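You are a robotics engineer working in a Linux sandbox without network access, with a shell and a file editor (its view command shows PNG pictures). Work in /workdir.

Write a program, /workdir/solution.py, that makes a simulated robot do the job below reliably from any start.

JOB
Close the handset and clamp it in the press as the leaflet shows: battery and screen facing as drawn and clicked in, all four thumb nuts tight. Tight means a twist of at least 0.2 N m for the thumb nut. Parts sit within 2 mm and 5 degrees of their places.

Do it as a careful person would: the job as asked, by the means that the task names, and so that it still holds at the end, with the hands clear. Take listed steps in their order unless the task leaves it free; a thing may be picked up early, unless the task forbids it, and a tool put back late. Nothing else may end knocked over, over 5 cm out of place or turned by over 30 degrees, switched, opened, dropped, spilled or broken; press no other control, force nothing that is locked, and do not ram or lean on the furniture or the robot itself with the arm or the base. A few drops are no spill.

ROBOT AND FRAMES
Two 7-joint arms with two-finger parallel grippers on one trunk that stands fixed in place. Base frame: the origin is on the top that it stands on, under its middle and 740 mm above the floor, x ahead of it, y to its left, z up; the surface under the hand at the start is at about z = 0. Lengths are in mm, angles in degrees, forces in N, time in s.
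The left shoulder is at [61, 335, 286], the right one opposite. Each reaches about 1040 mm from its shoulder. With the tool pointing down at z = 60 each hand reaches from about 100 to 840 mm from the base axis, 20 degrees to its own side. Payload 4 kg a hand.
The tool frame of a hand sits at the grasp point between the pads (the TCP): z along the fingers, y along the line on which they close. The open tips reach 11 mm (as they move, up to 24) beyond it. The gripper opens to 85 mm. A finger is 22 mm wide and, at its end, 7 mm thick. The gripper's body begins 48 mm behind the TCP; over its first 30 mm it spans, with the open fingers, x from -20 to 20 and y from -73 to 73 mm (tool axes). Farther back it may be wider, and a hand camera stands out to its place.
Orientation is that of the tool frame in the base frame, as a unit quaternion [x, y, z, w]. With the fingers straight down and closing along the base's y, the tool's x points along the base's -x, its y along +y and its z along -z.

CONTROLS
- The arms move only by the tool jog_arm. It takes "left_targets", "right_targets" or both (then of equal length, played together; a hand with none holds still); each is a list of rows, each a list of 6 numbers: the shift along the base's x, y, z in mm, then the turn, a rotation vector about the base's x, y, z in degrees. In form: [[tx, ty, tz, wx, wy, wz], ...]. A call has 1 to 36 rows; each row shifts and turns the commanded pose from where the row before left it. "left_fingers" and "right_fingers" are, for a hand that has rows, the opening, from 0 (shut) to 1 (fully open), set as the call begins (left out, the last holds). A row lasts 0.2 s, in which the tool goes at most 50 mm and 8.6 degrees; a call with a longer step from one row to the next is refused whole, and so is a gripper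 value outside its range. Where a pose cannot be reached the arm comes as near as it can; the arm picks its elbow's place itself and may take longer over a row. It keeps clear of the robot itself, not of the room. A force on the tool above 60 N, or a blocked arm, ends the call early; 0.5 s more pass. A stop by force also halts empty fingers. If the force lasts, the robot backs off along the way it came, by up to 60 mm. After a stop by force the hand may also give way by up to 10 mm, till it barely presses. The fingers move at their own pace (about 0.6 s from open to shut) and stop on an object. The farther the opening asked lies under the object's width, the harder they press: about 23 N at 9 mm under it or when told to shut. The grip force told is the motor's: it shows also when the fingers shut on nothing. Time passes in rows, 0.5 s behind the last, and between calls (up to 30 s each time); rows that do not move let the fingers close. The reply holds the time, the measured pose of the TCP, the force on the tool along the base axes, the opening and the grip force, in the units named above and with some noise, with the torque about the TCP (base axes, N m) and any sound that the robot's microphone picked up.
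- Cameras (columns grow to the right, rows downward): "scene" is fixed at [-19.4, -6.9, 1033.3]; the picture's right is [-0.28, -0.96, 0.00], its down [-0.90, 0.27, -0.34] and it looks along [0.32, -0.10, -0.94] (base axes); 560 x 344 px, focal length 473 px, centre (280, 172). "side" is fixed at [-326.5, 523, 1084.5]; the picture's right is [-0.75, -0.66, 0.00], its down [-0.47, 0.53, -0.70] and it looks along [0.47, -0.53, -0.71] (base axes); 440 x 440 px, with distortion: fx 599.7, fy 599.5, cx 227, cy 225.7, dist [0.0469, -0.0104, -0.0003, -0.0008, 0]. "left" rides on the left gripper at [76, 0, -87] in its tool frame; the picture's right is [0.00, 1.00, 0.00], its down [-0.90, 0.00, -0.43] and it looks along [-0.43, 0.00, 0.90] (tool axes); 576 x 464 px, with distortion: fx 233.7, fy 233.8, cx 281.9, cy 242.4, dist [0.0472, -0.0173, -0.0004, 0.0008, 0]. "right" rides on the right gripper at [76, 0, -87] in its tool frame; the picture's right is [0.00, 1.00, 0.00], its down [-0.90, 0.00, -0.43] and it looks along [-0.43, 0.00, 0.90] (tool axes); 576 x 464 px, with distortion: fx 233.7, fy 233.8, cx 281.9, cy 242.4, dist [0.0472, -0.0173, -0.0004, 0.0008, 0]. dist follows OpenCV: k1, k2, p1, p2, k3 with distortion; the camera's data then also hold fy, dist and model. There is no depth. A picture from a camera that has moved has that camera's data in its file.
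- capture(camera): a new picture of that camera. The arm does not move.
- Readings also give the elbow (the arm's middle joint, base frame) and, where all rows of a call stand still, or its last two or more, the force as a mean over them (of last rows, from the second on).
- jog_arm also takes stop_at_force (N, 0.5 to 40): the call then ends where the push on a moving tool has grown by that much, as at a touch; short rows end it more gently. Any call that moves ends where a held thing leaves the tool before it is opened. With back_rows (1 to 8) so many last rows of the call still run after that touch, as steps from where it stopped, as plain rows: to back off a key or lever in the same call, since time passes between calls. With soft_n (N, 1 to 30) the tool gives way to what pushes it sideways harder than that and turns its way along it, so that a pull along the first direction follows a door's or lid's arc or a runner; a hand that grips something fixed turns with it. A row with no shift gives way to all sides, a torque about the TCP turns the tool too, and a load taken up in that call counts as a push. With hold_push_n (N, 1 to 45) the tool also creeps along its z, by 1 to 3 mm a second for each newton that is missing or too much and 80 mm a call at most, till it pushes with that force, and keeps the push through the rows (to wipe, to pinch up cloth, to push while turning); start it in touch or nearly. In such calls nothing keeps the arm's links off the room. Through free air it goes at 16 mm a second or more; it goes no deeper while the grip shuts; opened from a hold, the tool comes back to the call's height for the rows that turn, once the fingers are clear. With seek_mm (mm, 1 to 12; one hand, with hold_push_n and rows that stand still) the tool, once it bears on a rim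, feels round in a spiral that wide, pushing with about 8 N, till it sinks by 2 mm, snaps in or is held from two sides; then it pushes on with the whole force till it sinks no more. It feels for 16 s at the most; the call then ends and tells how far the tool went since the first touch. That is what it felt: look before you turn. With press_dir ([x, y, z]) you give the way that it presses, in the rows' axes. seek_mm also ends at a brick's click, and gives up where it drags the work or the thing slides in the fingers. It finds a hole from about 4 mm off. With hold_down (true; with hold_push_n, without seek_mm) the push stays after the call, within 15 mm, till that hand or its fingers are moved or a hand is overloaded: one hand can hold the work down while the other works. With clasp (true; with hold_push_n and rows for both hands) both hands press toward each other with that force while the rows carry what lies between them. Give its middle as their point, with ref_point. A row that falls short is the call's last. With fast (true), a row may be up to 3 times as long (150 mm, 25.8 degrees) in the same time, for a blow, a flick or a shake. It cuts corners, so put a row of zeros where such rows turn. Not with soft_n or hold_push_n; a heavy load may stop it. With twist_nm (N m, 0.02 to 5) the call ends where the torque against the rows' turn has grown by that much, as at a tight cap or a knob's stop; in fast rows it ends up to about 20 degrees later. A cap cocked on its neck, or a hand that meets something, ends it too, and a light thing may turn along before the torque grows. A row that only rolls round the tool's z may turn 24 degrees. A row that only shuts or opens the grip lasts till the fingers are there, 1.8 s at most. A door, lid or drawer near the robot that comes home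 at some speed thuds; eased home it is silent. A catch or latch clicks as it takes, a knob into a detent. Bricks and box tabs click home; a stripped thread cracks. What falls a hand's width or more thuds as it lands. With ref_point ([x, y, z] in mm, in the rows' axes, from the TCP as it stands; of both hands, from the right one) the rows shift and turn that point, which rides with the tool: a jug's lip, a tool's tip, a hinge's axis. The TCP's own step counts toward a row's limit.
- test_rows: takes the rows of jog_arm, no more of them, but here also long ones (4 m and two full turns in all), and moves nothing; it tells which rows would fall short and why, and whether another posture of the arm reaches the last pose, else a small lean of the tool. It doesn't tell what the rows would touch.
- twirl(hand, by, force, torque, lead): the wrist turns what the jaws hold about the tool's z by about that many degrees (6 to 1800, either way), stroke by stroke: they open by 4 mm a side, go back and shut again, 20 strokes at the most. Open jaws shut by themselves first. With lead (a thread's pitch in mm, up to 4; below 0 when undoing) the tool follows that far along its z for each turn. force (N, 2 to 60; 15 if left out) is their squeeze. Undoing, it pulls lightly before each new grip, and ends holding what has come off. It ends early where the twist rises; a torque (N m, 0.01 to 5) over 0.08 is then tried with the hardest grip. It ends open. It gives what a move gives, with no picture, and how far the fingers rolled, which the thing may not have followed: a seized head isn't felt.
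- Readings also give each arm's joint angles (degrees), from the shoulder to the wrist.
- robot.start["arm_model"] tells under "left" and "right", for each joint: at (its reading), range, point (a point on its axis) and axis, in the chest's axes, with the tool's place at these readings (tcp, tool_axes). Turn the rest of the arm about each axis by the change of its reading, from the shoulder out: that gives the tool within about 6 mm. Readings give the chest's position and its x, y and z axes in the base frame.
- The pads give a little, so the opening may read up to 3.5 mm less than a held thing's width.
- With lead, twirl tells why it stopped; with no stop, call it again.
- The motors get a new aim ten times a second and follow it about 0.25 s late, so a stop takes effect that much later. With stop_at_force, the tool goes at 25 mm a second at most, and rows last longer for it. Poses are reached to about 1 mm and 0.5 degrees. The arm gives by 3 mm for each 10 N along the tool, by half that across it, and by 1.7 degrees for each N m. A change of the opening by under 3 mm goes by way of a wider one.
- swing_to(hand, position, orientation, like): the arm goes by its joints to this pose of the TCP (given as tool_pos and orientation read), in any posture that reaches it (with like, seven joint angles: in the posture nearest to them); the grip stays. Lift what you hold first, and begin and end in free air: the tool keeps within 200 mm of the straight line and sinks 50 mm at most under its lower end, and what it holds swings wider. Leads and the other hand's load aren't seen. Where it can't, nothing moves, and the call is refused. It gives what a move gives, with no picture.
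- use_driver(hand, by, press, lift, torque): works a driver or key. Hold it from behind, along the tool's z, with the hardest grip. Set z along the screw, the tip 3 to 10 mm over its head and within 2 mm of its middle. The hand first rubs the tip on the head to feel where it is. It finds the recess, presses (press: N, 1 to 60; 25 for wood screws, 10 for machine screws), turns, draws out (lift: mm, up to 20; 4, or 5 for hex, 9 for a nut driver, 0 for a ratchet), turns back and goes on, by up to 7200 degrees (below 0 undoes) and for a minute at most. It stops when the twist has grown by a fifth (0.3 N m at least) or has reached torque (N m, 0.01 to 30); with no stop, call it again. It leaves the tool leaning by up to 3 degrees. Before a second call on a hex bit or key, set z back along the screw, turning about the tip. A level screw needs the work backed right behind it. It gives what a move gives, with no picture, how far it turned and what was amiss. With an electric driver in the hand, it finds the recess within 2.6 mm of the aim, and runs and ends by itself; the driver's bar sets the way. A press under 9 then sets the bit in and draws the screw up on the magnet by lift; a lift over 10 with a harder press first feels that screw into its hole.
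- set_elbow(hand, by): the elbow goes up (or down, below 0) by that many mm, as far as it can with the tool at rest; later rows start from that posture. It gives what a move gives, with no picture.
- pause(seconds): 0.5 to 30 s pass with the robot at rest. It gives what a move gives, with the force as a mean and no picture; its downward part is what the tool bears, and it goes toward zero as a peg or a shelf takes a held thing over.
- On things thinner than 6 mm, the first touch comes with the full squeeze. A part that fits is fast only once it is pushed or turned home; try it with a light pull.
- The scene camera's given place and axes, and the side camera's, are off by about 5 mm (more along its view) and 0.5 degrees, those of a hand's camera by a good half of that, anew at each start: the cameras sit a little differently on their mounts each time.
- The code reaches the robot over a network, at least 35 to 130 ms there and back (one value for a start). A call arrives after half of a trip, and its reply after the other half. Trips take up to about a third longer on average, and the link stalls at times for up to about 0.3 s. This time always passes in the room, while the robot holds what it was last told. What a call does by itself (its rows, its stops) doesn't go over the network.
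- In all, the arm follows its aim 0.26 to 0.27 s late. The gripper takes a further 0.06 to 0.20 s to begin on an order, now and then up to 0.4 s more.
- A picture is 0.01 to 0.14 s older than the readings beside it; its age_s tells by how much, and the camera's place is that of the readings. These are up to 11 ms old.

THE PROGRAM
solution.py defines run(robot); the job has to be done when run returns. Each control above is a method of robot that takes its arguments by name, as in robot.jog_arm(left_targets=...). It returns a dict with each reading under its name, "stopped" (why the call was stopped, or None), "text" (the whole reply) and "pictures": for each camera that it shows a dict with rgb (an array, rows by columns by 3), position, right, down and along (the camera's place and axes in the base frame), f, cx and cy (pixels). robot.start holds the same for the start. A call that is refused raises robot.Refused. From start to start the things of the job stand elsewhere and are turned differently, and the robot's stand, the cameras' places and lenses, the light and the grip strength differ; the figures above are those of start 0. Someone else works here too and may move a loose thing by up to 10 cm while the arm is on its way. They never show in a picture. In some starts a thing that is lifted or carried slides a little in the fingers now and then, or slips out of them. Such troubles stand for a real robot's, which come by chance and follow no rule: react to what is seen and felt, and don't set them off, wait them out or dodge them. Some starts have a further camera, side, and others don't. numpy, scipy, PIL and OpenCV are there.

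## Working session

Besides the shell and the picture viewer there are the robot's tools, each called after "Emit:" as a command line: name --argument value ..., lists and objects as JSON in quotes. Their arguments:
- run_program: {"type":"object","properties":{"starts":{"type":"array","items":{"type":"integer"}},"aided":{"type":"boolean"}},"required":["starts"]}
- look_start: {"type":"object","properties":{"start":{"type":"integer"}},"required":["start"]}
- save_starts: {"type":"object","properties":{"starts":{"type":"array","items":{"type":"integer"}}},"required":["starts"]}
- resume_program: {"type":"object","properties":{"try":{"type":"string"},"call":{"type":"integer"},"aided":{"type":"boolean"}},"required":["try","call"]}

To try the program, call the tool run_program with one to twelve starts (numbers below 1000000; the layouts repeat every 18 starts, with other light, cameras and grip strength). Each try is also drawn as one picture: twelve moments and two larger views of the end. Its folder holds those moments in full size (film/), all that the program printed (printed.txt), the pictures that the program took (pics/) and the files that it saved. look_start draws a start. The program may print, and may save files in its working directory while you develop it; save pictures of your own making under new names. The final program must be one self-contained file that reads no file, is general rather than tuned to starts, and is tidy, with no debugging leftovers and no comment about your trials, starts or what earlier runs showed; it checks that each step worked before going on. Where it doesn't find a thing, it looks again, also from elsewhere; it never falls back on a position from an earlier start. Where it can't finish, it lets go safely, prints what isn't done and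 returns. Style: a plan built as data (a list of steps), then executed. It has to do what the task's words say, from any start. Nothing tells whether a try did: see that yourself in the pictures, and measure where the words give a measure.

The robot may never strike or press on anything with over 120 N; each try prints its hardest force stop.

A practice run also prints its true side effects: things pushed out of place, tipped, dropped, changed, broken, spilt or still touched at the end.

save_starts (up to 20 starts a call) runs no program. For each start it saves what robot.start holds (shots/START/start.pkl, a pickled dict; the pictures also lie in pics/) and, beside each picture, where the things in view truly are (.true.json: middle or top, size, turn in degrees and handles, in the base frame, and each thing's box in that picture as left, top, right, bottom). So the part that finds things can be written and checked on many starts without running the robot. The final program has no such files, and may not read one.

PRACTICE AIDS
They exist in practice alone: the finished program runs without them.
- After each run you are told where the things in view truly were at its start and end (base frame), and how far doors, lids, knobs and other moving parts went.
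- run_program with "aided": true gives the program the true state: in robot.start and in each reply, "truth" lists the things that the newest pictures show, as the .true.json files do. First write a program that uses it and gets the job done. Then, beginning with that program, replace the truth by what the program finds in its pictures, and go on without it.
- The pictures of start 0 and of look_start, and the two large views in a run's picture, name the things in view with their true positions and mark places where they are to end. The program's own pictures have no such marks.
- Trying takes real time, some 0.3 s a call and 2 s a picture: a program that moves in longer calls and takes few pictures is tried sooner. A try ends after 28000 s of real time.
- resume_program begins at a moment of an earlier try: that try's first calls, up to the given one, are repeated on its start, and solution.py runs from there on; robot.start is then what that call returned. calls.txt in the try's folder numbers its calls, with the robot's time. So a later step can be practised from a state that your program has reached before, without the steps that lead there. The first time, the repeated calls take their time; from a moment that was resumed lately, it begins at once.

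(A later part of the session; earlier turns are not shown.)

```bash
cd /workdir; tail -25 runs/009_start2/solution.py; cut -c1-420 runs/009_start2/printed.txt | head -20; echo; tail -32 runs/010_start2/solution.py; cut -c1-260 runs/010_start2/printed.txt | head -24
```

```text
            s.jog(s.h,rows[:36],fingers,**kw); rows=rows[36:]
            if s.last['stopped']: break
        s.cmd=(p,R)
        if s.last['stopped']: s.cmd[0][2]=s.pos(s.h)[2]
    def z(s,z,**kw): s.to([None,None,z],**kw)
    def fine(s,p):
        for i in range(4):
            e=np.array(p)-s.pos(s.h)[:2]
            if np.abs(e).max()<0.25: break
            c=s.cmd; s.jog(s.h,[[*e,0,0,0,0]]); s.cmd=(c[0]+[*e,0],c[1])
    def grip(s,g): s.jog(s.h,[Z],g)
    def p(s,tag): 
        l=s.last; h=s.h; e=(s.rot(h)*DOWN.inv()).as_rotvec(degrees=True)
        print(tag,l['clock'],l[h+'_tool_pos'],e.round(1),'F',l[h+'_contact_force'],'T',l[h+'_ft_torque'],'gap',l[h+'_finger_gap'],l[h+'_grasp_force'],[x[:150].replace("(right hand): the force on the tool changed by as much as was asked; the commanded pose now lies on the row's line, as far along as the tool got",'') for x in l['text'].split('\n') if not x.startswith(('left_','right_','clock','chest','left joints','right joints'))])

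ST={'arm_model': {'left': {'at': [36.64, 29.13, -1.26, 78.83, 0.64, 72.05, 142.04], 'range': [[-175.0, 175.0], [-126.0, 126.0], [-175.0, 175.0], [2.0, 145.0], [-175.0, 175.0], [-117.0, 117.0], [-175.0, 175.0]], 'point': [[60.0, 330.0, -128.3], [63.2, 334.3, 0.0], [149.2, 278.3, 183.8], [227.5, 212.2, 367.6], [380.0, 85.2, 303.5], [459.3, 23.1, 270.8], [459.2, 23.0, 103.4]], 'axis': [[0.0, 0.0, -1.0], [0.5967, 0.8025, 0.0], [0.3906, -0.2905, 0.8735], [0.612, 0.7908, -0.0107], [0.7503, -0.5848, -0.3082], [0.6148, 0.7887, 0.0], [0.0, 0.0, -1.0]], 'slides': [False, False, False, False, False, False, False], 'tcp': [459.2, 23.0, -38.7], 'tool_axes': [[-1.0, -0.0004, 0.0], [-0.0004, 1.0, 0.0], [0.0, 0.0, -1.0]]}, 'right': {'at': [37.97, 29.27, 71.2, 84.84, -27.7, 85.41, -146.86], 'range': [[-175.0, 175.0], [-126.0, 126.0], [-175.0, 175.0], [2.0, 145.0], [-175.0, 175.0], [-117.0, 117.0], [-175.0, 175.0]], 'point': [[60.0, -330.0, -128.3], [63.3, -334.2, 0.0], [148.3, -276.0, 183.6], [232.3, -207.8, 364.1], [409.3, -316.4, 344.8], [497.9, -373.8, 336.5], [498.3, -373.7, 169.1]], 'axis': [[0.0, 0.0, 1.0], [-0.6152, 0.7883, 0.0], [-0.3854, -0.3008, -0.8723], [0.4528, 0.7621, -0.4628], [-0.8354, 0.544, 0.0784], [0.5457, 0.838, 0.0006], [-0.0017, 0.0003, 1.0]], 'slides': [False, False, False, False, False, False, False], 'tcp': [498.5, -373.8, 27.0], 'tool_axes': [[-1.0, -0.0012, -0.0017], [-0.0012, 1.0, -0.0003], [0.0017, -0.0003, -1.0]]}}, 'chest axes': [[1.0, 0.0004, 0.0], [-0.0004, 1.0, 0.0], [0.0, 0.0, 1.0]], 'chest position': [-0.0, 0.2, 285.8]}
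def run(robot):
    x=Y(robot); h='right'; x.sync(); zp=4+D(26)
    def tw(**k):
        x.last=robot.twirl(hand=h,**k); x.p(f'twirl {k}'); print('   bottom',x.pos(h)[2]-zp, x.last['right_joint angles'], x.last['text'][-300:].split('chest axes')[-1])
    x.jog(h,[Z]*3,hold_push_n=4,seek_mm=3,press_dir=[0,0,-1]); x.p('seek'); x.sync(); print('  bottom z',x.pos(h)[2]-zp)
    tw(by=360,lead=1.0,torque=0.3); x.snap(h,'t1')
    for i in range(4):
        tw(by=1080,lead=1.0,torque=0.3); x.snap(h,f't{i+2}')
    x.sync(); x.z(120); x.to([385,-105,None],ori(),fingers=85); x.snap(h,'done')
seek 323.4 [293.2, -57.0, 76.7] [  0.1   0.1 -90.6] F [-0.5, 1.0, 1.0] T [0.11, 0.0, 0.02] gap 24.3 37.1 ['the right tool went since the first touch: [0.0, 0.0, 0.0]', 'stopped in row 3 (right hand): it sank and bears again, or is held from two sides; the commanded pose is now the measured one']
  bottom z 48.91538461538462
twirl {'by': 360, 'lead': 1.0, 'torque': 0.3} 345.9 [293.0, -56.2, 76.1] [ 0.   0.1 89.4] F [-0.5, 0.9, -0.1] T [-0.01, -0.01, 0.0] gap 37.4 0.1 ['fingers rolled: 360.0', 'strokes: 3']
   bottom 48.31538461538461 [79.0, 32.9, 41.2, 122.1, -35.9, 37.7, -103.4] : [[1.0, 0.0, 0.0], [0.0, 1.0, 0.0], [0.0, 0.0, 1.0]]
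fingers rolled: 360.0
strokes: 3
twirl {'by': 1080, 'lead': 1.0, 'torque': 0.3} 406.3 [293.1, -56.2, 73.7] [-0.5 -0.3  9.3] F [0.4, 0.6, 0.1] T [0.01, -0.02, -0.02] gap 37.4 0.1 ['fingers rolled: 800.0', 'strokes: 5']
   bottom 45.91538461538462 [87.4, 37.7, 53.9, 122.6, -45.7, 42.8, -173.8] : [[1.0, 0.0, 0.0], [0.0, 1.0, 0.0], [0.0, 0.0, 1.0]]
fingers rolled: 800.0
strokes: 5
twirl {'by': 1080, 'lead': 1.0, 'torque': 0.3} 478.4 [293.3, -56.4, 71.2] [-0.1  0.3  9.1] F [-0.7, -0.1, 0.1] T [-0.01, 0.01, 0.0] gap 35.6 0.2 ['fingers rolled: 900.0', 'strokes: 6']
   bottom 43.41538461538462 [85.8, 37.6, 52.5, 122.3, -45.7, 42.8, -173.8] : [[1.0, 0.0, 0.0], [0.0, 1.0, 0.0], [0.0, 0.0, 1.0]]
fingers rolled: 900.0
strokes: 6
twirl {'by': 1080, 'lead': 1.0, 'torque': 0.3} 511.9 [293.0, -56.3, 70.6] [  0.4  -0.1 109.3] F [-0.4, -0.2, 0.4] T [0.0, 0.01, -0.01] gap 35.6 0.1 ['fingers rolled: 132.0', 'strokes: 4', 'stopped: the twist at the wrist rose to the torque asked for']
   bottom 42.81538461538461 [67.1, 30.3, 24.3, 122.2, -23.7, 32.0, -96.1] : [[1.0, 0.0, 0.0], [0.0, 1.0, 0.0], [0.0, 0.0, 1.0]]
fingers rolled: 132.0
strokes: 4
stopped: the twist at the wrist rose to the torque asked for
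twirl {'by': 1080, 'lead': 1.0, 'torque': 0.3} 523.3 [292.9, -56.3, 70.6] [  0.4  -0.3 104.8] F [-0.1, 0.1, 0.2] T [-0.01, 0.01, -0.02] gap 35.6 0.1 ['fingers rolled: 1.0', 'strokes: 2', 'stopped: the twist at the wrist rose to the torque asked for']

    def fine(s,p):
        for i in range(4):
            e=np.array(p)-s.pos(s.h)[:2]
            if np.abs(e).max()<0.25: break
            c=s.cmd; s.jog(s.h,[[*e,0,0,0,0]]); s.cmd=(c[0]+[*e,0],c[1])
    def grip(s,g): s.jog(s.h,[Z],g)
    def p(s,tag): 
        l=s.last; h=s.h; e=(s.rot(h)*DOWN.inv()).as_rotvec(degrees=True)
        print(tag,l['clock'],l[h+'_tool_pos'],e.round(1),'F',l[h+'_contact_force'],'T',l[h+'_ft_torque'],'gap',l[h+'_finger_gap'],l[h+'_grasp_force'],[x[:150].replace("(right hand): the force on the tool changed by as much as was asked; the commanded pose now lies on the row's line, as far along as the tool got",'') for x in l['text'].split('\n') if not x.startswith(('left_','right_','clock','chest','left joints','right joints'))])

ST={'arm_model': {'left': {'at': [36.64, 29.13, -1.26, 78.83, 0.64, 72.05, 142.04], 'range': [[-175.0, 175.0], [-126.0, 126.0], [-175.0, 175.0], [2.0, 145.0], [-175.0, 175.0], [-117.0, 117.0], [-175.0, 175.0]], 'point': [[60.0, 330.0, -128.3], [63.2, 334.3, 0.0], [149.2, 278.3, 183.8], [227.5, 212.2, 367.6], [380.0, 85.2, 303.5], [459.3, 23.1, 270.8], [459.2, 23.0, 103.4]], 'axis': [[0.0, 0.0, -1.0], [0.5967, 0.8025, 0.0], [0.3906, -0.2905, 0.8735], [0.612, 0.7908, -0.0107], [0.7503, -0.5848, -0.3082], [0.6148, 0.7887, 0.0], [0.0, 0.0, -1.0]], 'slides': [False, False, False, False, False, False, False], 'tcp': [459.2, 23.0, -38.7], 'tool_axes': [[-1.0, -0.0004, 0.0], [-0.0004, 1.0, 0.0], [0.0, 0.0, -1.0]]}, 'right': {'at': [37.97, 29.27, 71.2, 84.84, -27.7, 85.41, -146.86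], 'range': [[-175.0, 175.0], [-126.0, 126.0], [-175.0, 175.0], [2.0, 145.0], [-175.0, 175.0], [-117.0, 117.0], [-175.0, 175.0]], 'point': [[60.0, -330.0, -128.3], [63.3, -334.2, 0.0], [148.3, -276.0, 183.6], [232.3, -207.8, 364.1], [409.3, -316.4, 344.8], [497.9, -373.8, 336.5], [498.3, -373.7, 169.1]], 'axis': [[0.0, 0.0, 1.0], [-0.6152, 0.7883, 0.0], [-0.3854, -0.3008, -0.8723], [0.4528, 0.7621, -0.4628], [-0.8354, 0.544, 0.0784], [0.5457, 0.838, 0.0006], [-0.0017, 0.0003, 1.0]], 'slides': [False, False, False, False, False, False, False], 'tcp': [498.5, -373.8, 27.0], 'tool_axes': [[-1.0, -0.0012, -0.0017], [-0.0012, 1.0, -0.0003], [0.0017, -0.0003, -1.0]]}}, 'chest axes': [[1.0, 0.0004, 0.0], [-0.0004, 1.0, 0.0], [0.0, 0.0, 1.0]], 'chest position': [-0.0, 0.2, 285.8]}
def run(robot):
    x=Y(robot); h='right'; x.sync(); zp=4+D(26)
    def J(): print('    bottom %.1f'%(x.pos(h)[2]-zp), x.last['right_joint angles'])
    def roll(a,dz=0,**k):
        n=int(np.ceil(abs(a)/23.5)); ax=x.rot(h).apply([0,0,1])
        try: x.jog(h,[[0,0,0,*(np.array([0,0,-1])*a/n)]]*n,**k)
        except robot.Refused as e: print('refused',e)
        x.p(f'roll {a}'); J()
    x.jog(h,[[0,0,-0.6,0,0,0]]); x.p('lean')
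    roll(195,twist_nm=0.15)
    x.jog(h,[[0,0,0.5,0,0,0]]*5,stop_at_force=4); x.p('pull'); J()
    for i in range(8):
        x.grip(35); roll(-(150-x.last['right_joint angles'][6])); 
        x.jog(h,[[0,0,-0.8,0,0,0]],16); x.p('grip')
        roll(300,twist_nm=0.15)
        if x.last['stopped']: break
    x.last=robot.twirl(hand=h,by=90,lead=1.0,torque=0.3); x.p('twirl'); J()
    x.sync(); x.z(120); x.to([385,-105,None]); r=robot.capture(camera=h); print([t for t in r['truth'] if t['name'] in('thumb nut','new screen','long battery')])
    rng=np.random.default_rng(0); c=x.cmd[0].copy()
    for i in range(24):
        d=rng.normal(size=3)*[1,1,0]*(0.4 if i<12 else 1.2); x.jog(h,[[*d,0,0,0]]); c+=d; print(d[:2],x.pos(h)-c, x.last['right_joint angles'])
lean 319.0 [293.2, -57.0, 76.8] [  0.1   0.1 -90.2] F [-0.3, -0.6, -0.3] T [-0.02, 0.0, 0.02] gap 24.3 37.0 []
roll 195 322.3 [293.2, -56.5, 76.3] [ 0.  -0.1 75. ] F [-0.8, 2.4, -1.8] T [0.18, 0.01, 0.04] gap 24.3 37.2 []
    bottom 48.5 [95.8, 47.4, 71.8, 122.9, -57.7, 55.8, -95.2]
pull 323.7 [293.0, -56.3, 76.4] [-0.1  0.  75. ] F [-1.0, 0.0, -0.1] T [0.16, 0.0, -0.03] gap 24.3 37.1 ["stopped in row 4 (right hand): the force on the tool changed by as much as was asked; the commanded pose now lies on the row's line, as far along as t"]
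    bottom 48.6 [95.8, 47.4, 71.8, 122.8, -57.6, 55.8, -95.3]
roll -245.2 328.9 [293.7, -57.2, 76.4] [  0.1  -0.1 -39.9] F [0.1, 0.8, 0.5] T [0.02, 0.0, 0.01] gap 35.5 0.0 []
    bottom 48.6 [8.8, 45.3, -61.1, 119.8, 54.9, 49.5, 36.8]
grip 330.1 [293.5, -57.2, 76.4] [  0.1   0.  -39.9] F [-0.1, -0.9, 3.2] T [-0.03, 0.08, -0.03] gap 26.0 33.0 []
roll 300 334.6 [293.9, -56.4, 75.7] [ 0.2  0.1 20.3] F [-1.1, 0.8, -0.8] T [0.05, 0.07, -0.02] gap 26.0 32.4 []
    bottom 47.9 [97.3, 52.2, 77.8, 122.8, -61.4, 62.0, -145.7]
roll -296.3 339.8 [293.7, -56.9, 75.9] [  0.2  -0.1 -43.4] F [-0.3, 1.0, 0.4] T [0.01, -0.02, 0.0] gap 34.9 0.0 []
    bottom 48.1 [10.0, 43.9, -58.8, 120.0, 53.4, 47.7, 34.6]
grip 341.2 [293.5, -57.2, 76.0] [  0.   -0.1 -43.4] F [-0.2, -2.3, 3.7] T [0.0, 0.0, -0.01] gap 24.1 37.3 []
roll 300 345.7 [293.4, -56.7, 75.1] [ 0.2 -0.2 16.1] F [-2.5, -2.9, -0.7] T [-0.08, 0.1, 0.03] gap 24.1 37.1 []
    bottom 47.3 [99.6, 62.1, 88.4, 123.2, -67.1, 73.9, -143.9]
roll -294.0 351.0 [293.2, -57.1, 74.8] [  0.2  -0.1 -49.6] F [0.5, -0.5, 0.0] T [0.0, -0.03, -0.02] gap 35.2 0.1 []
    bottom 47.0 [7.5, 47.9, -64.6, 120.1, 58.2, 52.1, 23.8]
grip 352.0 [293.0, -57.1, 74.8] [  0.2  -0.1 -49.6] F [-0.8, -0.4, 2.2] T [-0.01, 0.03, -0.03] gap 26.0 33.4 []
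roll 300 356.2 [293.0, -57.1, 73.9] [ 0.2 -0.1 10.1] F [-1.8, -1.6, 0.7] T [0.15, 0.03, -0.01] gap 26.0 32.8 []
    bottom 46.1 [99.7, 66.5, 92.5, 123.2, -69.0, 79.4, -147.9]
roll -297.9 361.4 [293.6, -56.8, 74.1] [  0.2  -0.1 -51.4] F [-0.8, -0.3, 0.3] T [0.05, -0.03, 0.0] gap 34.8 0.1 []
    bottom 46.3 [11.0, 43.1, -56.8, 120.0, 52.4, 46.3, 27.7]
grip 362.6 [293.3, -57.8, 74.1] [  0.   -0.1 -52. ] F [-1.7, -2.9, 0.2] T [0.01, -0.05, -0.04] gap 24.7 30.5 []
roll 300 367.0 [293.5, -56.8, 72.8] [ 0.3 -0.1  8.1] F [-2.2, -2.1, 0.2] T [-0.07, 0.17, 0.05] gap 23.9 36.7 []
```

```bash
cd /workdir; ls; ls dev; cat dev/mk.sh; cat dev/a_core.py
```

```text
__pycache__
dev
pics
runs
shots
solution.py
start0
a.png
a_core.py
b.png
b_parts.py
c.png
c1.py
c2.py
c3.py
c_see.py
cal005.npy
cals.pkl
data.py
dbg.py
ds.py
e_survey.py
k1.py
kin.py
m1.py
mk.sh
mont.py
moved.py
p1.py
p10.py
p11.py
p12.py
p13.py
p2.py
p3.py
p4.py
p5.py
p6.py
p7.py
p8.py
p9.py
t1.py
t2.py
t3.py
tab.py
truth.py
vis0.py
xlib.py
#!/bin/bash
# mk.sh parts... -> solution.py
cd /workdir/dev; for f in "$@"; do cat $f.py; echo; echo; done > ../solution.py; python -m py_compile ../solution.py
"""Close the handset and clamp it in the screen press, in the leaflet's order.

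The right hand does the work and finds everything with its own camera. Lengths are in mm
and angles in degrees. A pose is a 4x4 matrix; a part's pose lies in its middle, with x
along its length and z along its height.
"""
import functools
import heapq
import itertools
from dataclasses import dataclass, field

import cv2
import numpy as np
from scipy import fft
from scipy.spatial.transform import Rotation


class Setback(Exception):
    """A step did not go as meant. It may be tried again after a fresh look."""


# ---------------------------------------------------------------- geometry

UP = np.array([0.0, 0.0, 1.0])


def frame(shift=(0, 0, 0), turn=(0, 0, 0)):
    """The pose with this position and this rotation vector."""
    pose = np.eye(4)
    pose[:3, :3] = cv2.Rodrigues(np.radians(np.array(turn, float)))[0]
    pose[:3, 3] = shift
    return pose


def spin(angle):
    return frame(turn=(0, 0, angle))


FLIP = frame(turn=(180, 0, 0))


def pointing(point, heading, lean=0):
    """The tool pointing down, its camera toward the heading; a lean lowers the camera."""
    return frame(point) @ spin(heading) @ frame(turn=(0, lean, 0)) @ FLIP


def raised(pose, height):
    return frame((0, 0, height)) @ pose


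def backed(pose, distance):
    """The tool drawn back along its fingers."""
    return pose @ frame((0, 0, -distance))


def moved(pose, step):
    """The pose shifted, and turned about its own origin, along the outer axes."""
    result = frame(pose[:3, 3] + step[:3], step[3:])
    result[:3, :3] = result[:3, :3] @ pose[:3, :3]
    return result


def step_to(start, goal):
    """The shift and the turn that lead from one pose to another."""
    turn = cv2.Rodrigues(goal[:3, :3] @ start[:3, :3].T)[0].ravel()
    return np.r_[goal[:3, 3] - start[:3, 3], np.degrees(turn)]


def apply(pose, points):
    return np.asarray(points, float) @ pose[:3, :3].T + pose[:3, 3]


def inverse(pose):
    return np.linalg.inv(pose)


def norm(vectors):
    return np.linalg.norm(vectors, axis=-1)


def wrap(angle):
    return (angle + 180) % 360 - 180


def azimuth(vector):
    return np.degrees(np.arctan2(vector[1], vector[0]))


def slope(pose):
    """The angle between the pose's z axis and the vertical, up or down."""
    return np.degrees(np.arccos(min(1.0, abs(pose[2, 2]))))


def tipping(axis):
    """The shortest turn that takes the vertical into this axis."""
    side = np.cross(UP, axis)
    return side / max(norm(side), 1e-9) * np.degrees(np.arctan2(norm(side), axis[2]))


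def lattice(*axes):
    return np.stack(np.meshgrid(*axes, indexing="ij"), -1).reshape(-1, len(axes))


@dataclass
class Solid:
    """An upright prism with rounded corners, to be kept clear of."""
    pose: np.ndarray
    size: tuple
    corner: float = 0

    def distance(self, points):
        beyond = abs(apply(inverse(self.pose), points)) - np.array(self.size) / 2
        flat = beyond[..., :2] + self.corner
        side = norm(np.maximum(flat, 0)) + np.minimum(flat.max(-1), 0) - self.corner
        both = np.stack([side, beyond[..., 2]], -1)
        return norm(np.maximum(both, 0)) + np.minimum(both.max(-1), 0)


def column(point, diameter, height):
    return Solid(frame((point[0], point[1], height / 2)), (diameter, diameter, height), diameter / 2)


# ---------------------------------------------------------------- the robot

TRUNK = [column((0, 0), 96, 60), column((0, 0), 36, 2000), Solid(frame((0, 0, 96)), (142, 54, 20))]
HOVER = 48              # the hand waits and looks this far from where it grips or lets go
WRIST = 310             # from the tool point back to the wrist's bend
HAND_BALLS = np.array(  # x, y, z, radius: camera, its bracket, the box opposite, the wrist
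    [(76, 0, -87, 21), (52, 0, -106, 16), (-45, 0, -82, 24), (-45, 0, -103, 24),
     (58, 22, -187, 36), (58, -22, -187, 36), (0, 0, -105, 38)]
    + [(0, 0, z, 46) for z in range(-140, -341, -25)], float)


def tip_depth(gap):
    """How far the fingertips reach beyond the tool point."""
    return float(np.interp(gap, [0, 20, 33, 45, 59, 70, 85], [24, 24.2, 23.3, 21.7, 19.2, 16.4, 11.1]))


def finger_blocks(gap, count=2):
    """The fingers' links as clouds of points in the tool frame."""
    half, tip = gap / 2, tip_depth(gap)
    sections = np.array([  # z, half width, inner and outer y
        (tip, 11, half, half + 7), (tip - 12, 11, half, half + 8), (tip - 36, 12, half, half + 15),
        (tip - 43, 20, half - 1, half + 22), (tip - 53, 20, half - 3, half + 32),
        (-88, 20, 0, 48 + 0.6 * half)])
    along, across, out = lattice(*[np.linspace(0, 1, count)] * 3).T
    blocks = []
    for side, (first, last) in itertools.product((1, -1), zip(sections, sections[1:])):
        z, width, inner, outer = (first + along[:, None] * (last - first)).T
        blocks.append(np.c_[(2 * across - 1) * width, side * (inner + out * (outer - inner)), z])
    return blocks


def hand_balls(gap, load=()):
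    """The hand, with the points of what it holds, as balls in the tool frame."""
    points = np.concatenate(finger_blocks(gap, 3) + [np.reshape(load, (-1, 3))])
    return np.r_[np.c_[points, np.zeros(len(points))], HAND_BALLS]


def clearance(poses, balls, solids):
    """The least distance from the hand at these poses to the solids, or from its body to the table."""
    points = np.array([apply(pose, balls[:, :3]) for pose in poses])
    low, high = points.min((0, 1)) - 70, points.max((0, 1)) + 70
    least = min(25.0, (points[..., 2] - balls[:, 3])[:, balls[:, 3] > 0].min() - 5)
    for solid in solids:
        if norm(np.clip(solid.pose[:3, 3], low, high) - solid.pose[:3, 3]) < norm(solid.size) / 2:
            least = min(least, (solid.distance(points) - balls[:, 3]).min())
    return least


class Chain:
    """The kinematics of one arm, in its posture with the elbow up."""

    def __init__(self, start, side):
        model = start["arm_model"][side]
        chest = frame(start["chest position"])
        chest[:3, :3] = np.transpose(start["chest axes"])
        self.home, self.limits = np.array(model["at"]), np.array(model["range"])
        self.points, self.axes = apply(chest, model["point"]), np.array(model["axis"]) @ chest[:3, :3].T
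        self.tool = frame(model["tcp"])
        self.tool[:3, :3] = np.transpose(model["tool_axes"])
        self.tool = chest @ self.tool
        self.shoulder = np.r_[self.points[0, :2], self.points[1, 2]]

    def forward(self, joints):
        """The tool's pose, and how it moves with each joint."""
        pose, points, axes = np.eye(4), [], []
        for point, axis, angle in zip(self.points, self.axes, joints - self.home):
            points.append(apply(pose, point))
            axes.append(pose[:3, :3] @ axis)
            pose = pose @ frame(point, axis * angle) @ frame(-point)
        pose = pose @ self.tool
        return pose, np.c_[np.radians(np.cross(axes, pose[:3, 3] - points)), axes].T

    def wrist(self, pose):
        """From the shoulder to the wrist."""
        return pose[:3, 3] - WRIST * pose[:3, 2] - self.shoulder

    def twist(self, pose):
        """How far the hand is turned from having its camera on the side away from the shoulder."""
        upright = frame(turn=-tipping(-pose[:3, 2])) @ pose
        return wrap(azimuth(upright[:3, 0]) - azimuth(self.wrist(pose)))

    def solve(self, pose):
        """The joint angles for this pose, or None if they would come close to a limit."""
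        if not 240 < norm(self.wrist(pose)) < 725:
            return None
        side = self.axes[0, 2]
        joints = np.array([side * azimuth(self.wrist(pose)), 20, 0, 115, 0, 45, side * self.twist(pose)])
        free, weights = [0, 1, 3, 4, 5, 6], np.array([1, 1, 1, 5, 5, 5])
        for _ in range(25):
            reached, rates = self.forward(joints)
            error = weights * step_to(reached, pose)
            if abs(error).max() < 0.3:
                margin = np.minimum(wrap(joints) - self.limits[:, 0], self.limits[:, 1] - wrap(joints))
                return wrap(joints) if (margin > [10, 5, 0, 1.5, 10, 5, 20]).all() else None
            rates = weights[:, None] * rates[:, free]
            change = np.linalg.solve(rates.T @ rates + 0.03 * np.eye(6), rates.T @ error)
            joints[free] += change * min(1, 25 / abs(change).max())
        return None

    def path(self, start, goal, level):
        """Poses from start to goal, crossing at this height or above, clear of the shoulder."""
        ends = [np.r_[pose[:2, 3], max(pose[2, 3], level), tipping(-pose[:3, 2]), self.twist(pose)]
                for pose in (start, goal)]
        sweep = azimuth(self.wrist(goal)) - azimuth(self.wrist(start))
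        change = ends[1] - ends[0]
        count = max(norm(change[:3]) / 38, np.hypot(norm(change[3:6]), change[6] + sweep) / 8)
        nearest = min(275, norm(self.wrist(start)), norm(self.wrist(goal)))
        poses = []
        for state in np.linspace(*ends, int(count) + 2):
            pose = frame(state[:3], state[3:6])
            wrist = self.wrist(pose @ FLIP)
            needed = np.sqrt(max(nearest ** 2 - wrist[2] ** 2, 0))
            pose[:2, 3] += wrist[:2] * max(needed / norm(wrist[:2]) - 1, 0)
            poses.append(pose @ spin(state[6] + azimuth(wrist)) @ FLIP)
        return poses + [goal]


def subdivided(start, poses, stride=40, twist=8.4):
    """The way through the poses, cut into steps no longer than a row's."""
    result = []
    for pose in poses:
        step = step_to(start, pose)
        count = int(np.ceil(max(norm(step[:3]) / stride, norm(step[3:]) / twist) - 0.01))
        result += [moved(start, step * (k + 1) / count) for k in range(count)]
        start = result[-1] if result else start
    return result


class Arm:
    """One arm. Every move is reckoned from the measured pose."""

    def __init__(self, robot, side):
        self.robot, self.side, self.reply = robot, side, robot.start
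        self.chain = Chain(robot.start, side)
        self.snaps = 0

    def call(self, control, **arguments):
        try:
            self.reply = getattr(self.robot, control)(**arguments)
        except self.robot.Refused as refusal:
            raise Setback(f"{control} was refused: {refusal}") from refusal
        self.snaps += "snap" in self.reply["text"].partition("heard:")[2].split("\n")[0]
        return self.reply["stopped"]

    def read(self, name):
        return np.array(self.reply[f"{self.side}_{name}"], float)

    @property
    def pose(self):
        pose = frame(self.read("tool_pos"))
        pose[:3, :3] = Rotation.from_quat(self.read("orientation")).as_matrix()
        return pose

    @property
    def gap(self):
        return float(self.read("finger_gap"))

    def jog(self, rows, gap=None, **options):
        """Run the rows. Returns why they were stopped, if they were."""
        if gap is not None:
            options[f"{self.side}_fingers"] = float(np.clip(gap / 85, 0, 1))
        rows = np.reshape(rows, (-1, 6)).round(3).tolist() or [[0.0] * 6]
        for first in range(0, len(rows), 36):
            if self.call("jog_arm", **{f"{self.side}_targets": rows[first:first + 36]}, **options):
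                break
        return self.reply["stopped"]

    def follow(self, poses, gap=None, stride=40, **options):
        poses = [self.pose] + subdivided(self.pose, poses, stride)
        return self.jog([step_to(*pair) for pair in zip(poses, poses[1:])], gap, **options)

    def move(self, *poses, gap=None, stride=40):
        """Go through free air."""
        stopped = self.follow(poses, gap, stride)
        miss = norm(step_to(self.pose, poses[-1])[:3])
        if stopped or miss > 8:
            raise Setback(f"a move ended {miss:.0f} mm short: {stopped or 'out of reach'}")

    def settle(self, pose, within=0.45):
        """Take out what friction leaves of a move's error."""
        for _ in range(3):
            error = step_to(self.pose, pose)
            if norm(error[:2]) > within or norm(error[3:]) > 0.4:
                self.jog([error])

    def touch(self, pose, force, stride=5):
        """Go slowly toward the pose until something pushes back. Returns the way left."""
        start = self.pose
        way = step_to(start, pose)[:3]
        self.follow([pose], stride=stride, stop_at_force=force)
        return step_to(self.pose, pose)[:3] @ way / norm(way)

    def fingers(self, gap):
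        self.jog([], gap)

    def swing(self, pose):
        """Go to the pose by the joints, ending with the elbow up."""
        quaternion = Rotation.from_matrix(pose[:3, :3]).as_quat()
        joints = self.chain.solve(pose)
        if joints is None or self.call("swing_to", hand=self.side, position=pose[:3, 3].tolist(),
                                       orientation=quaternion.tolist(), like=joints.tolist()):
            raise Setback("the arm could not swing to its place")

    def travel(self, goal, solids, gap=None, load=()):
        """Go to the goal by the lowest way that is clear of the solids."""
        start, balls = self.pose, hand_balls(max(self.gap, gap or 0), load)
        wanted = min(10, clearance([start, goal], balls, solids) - 1)
        best = (-np.inf, None)
        for level in (0, 85, 110, 150, 210, 280):
            path = self.chain.path(start, goal, level)
            best = max(best, (clearance(subdivided(start, path, 15), balls, solids), path), key=lambda b: b[0])
            if best[0] >= wanted:
                break
        if best[0] < min(wanted, 2):
            raise Setback("there is no clear way for the hand")
        self.move(*best[1], gap=gap)
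```

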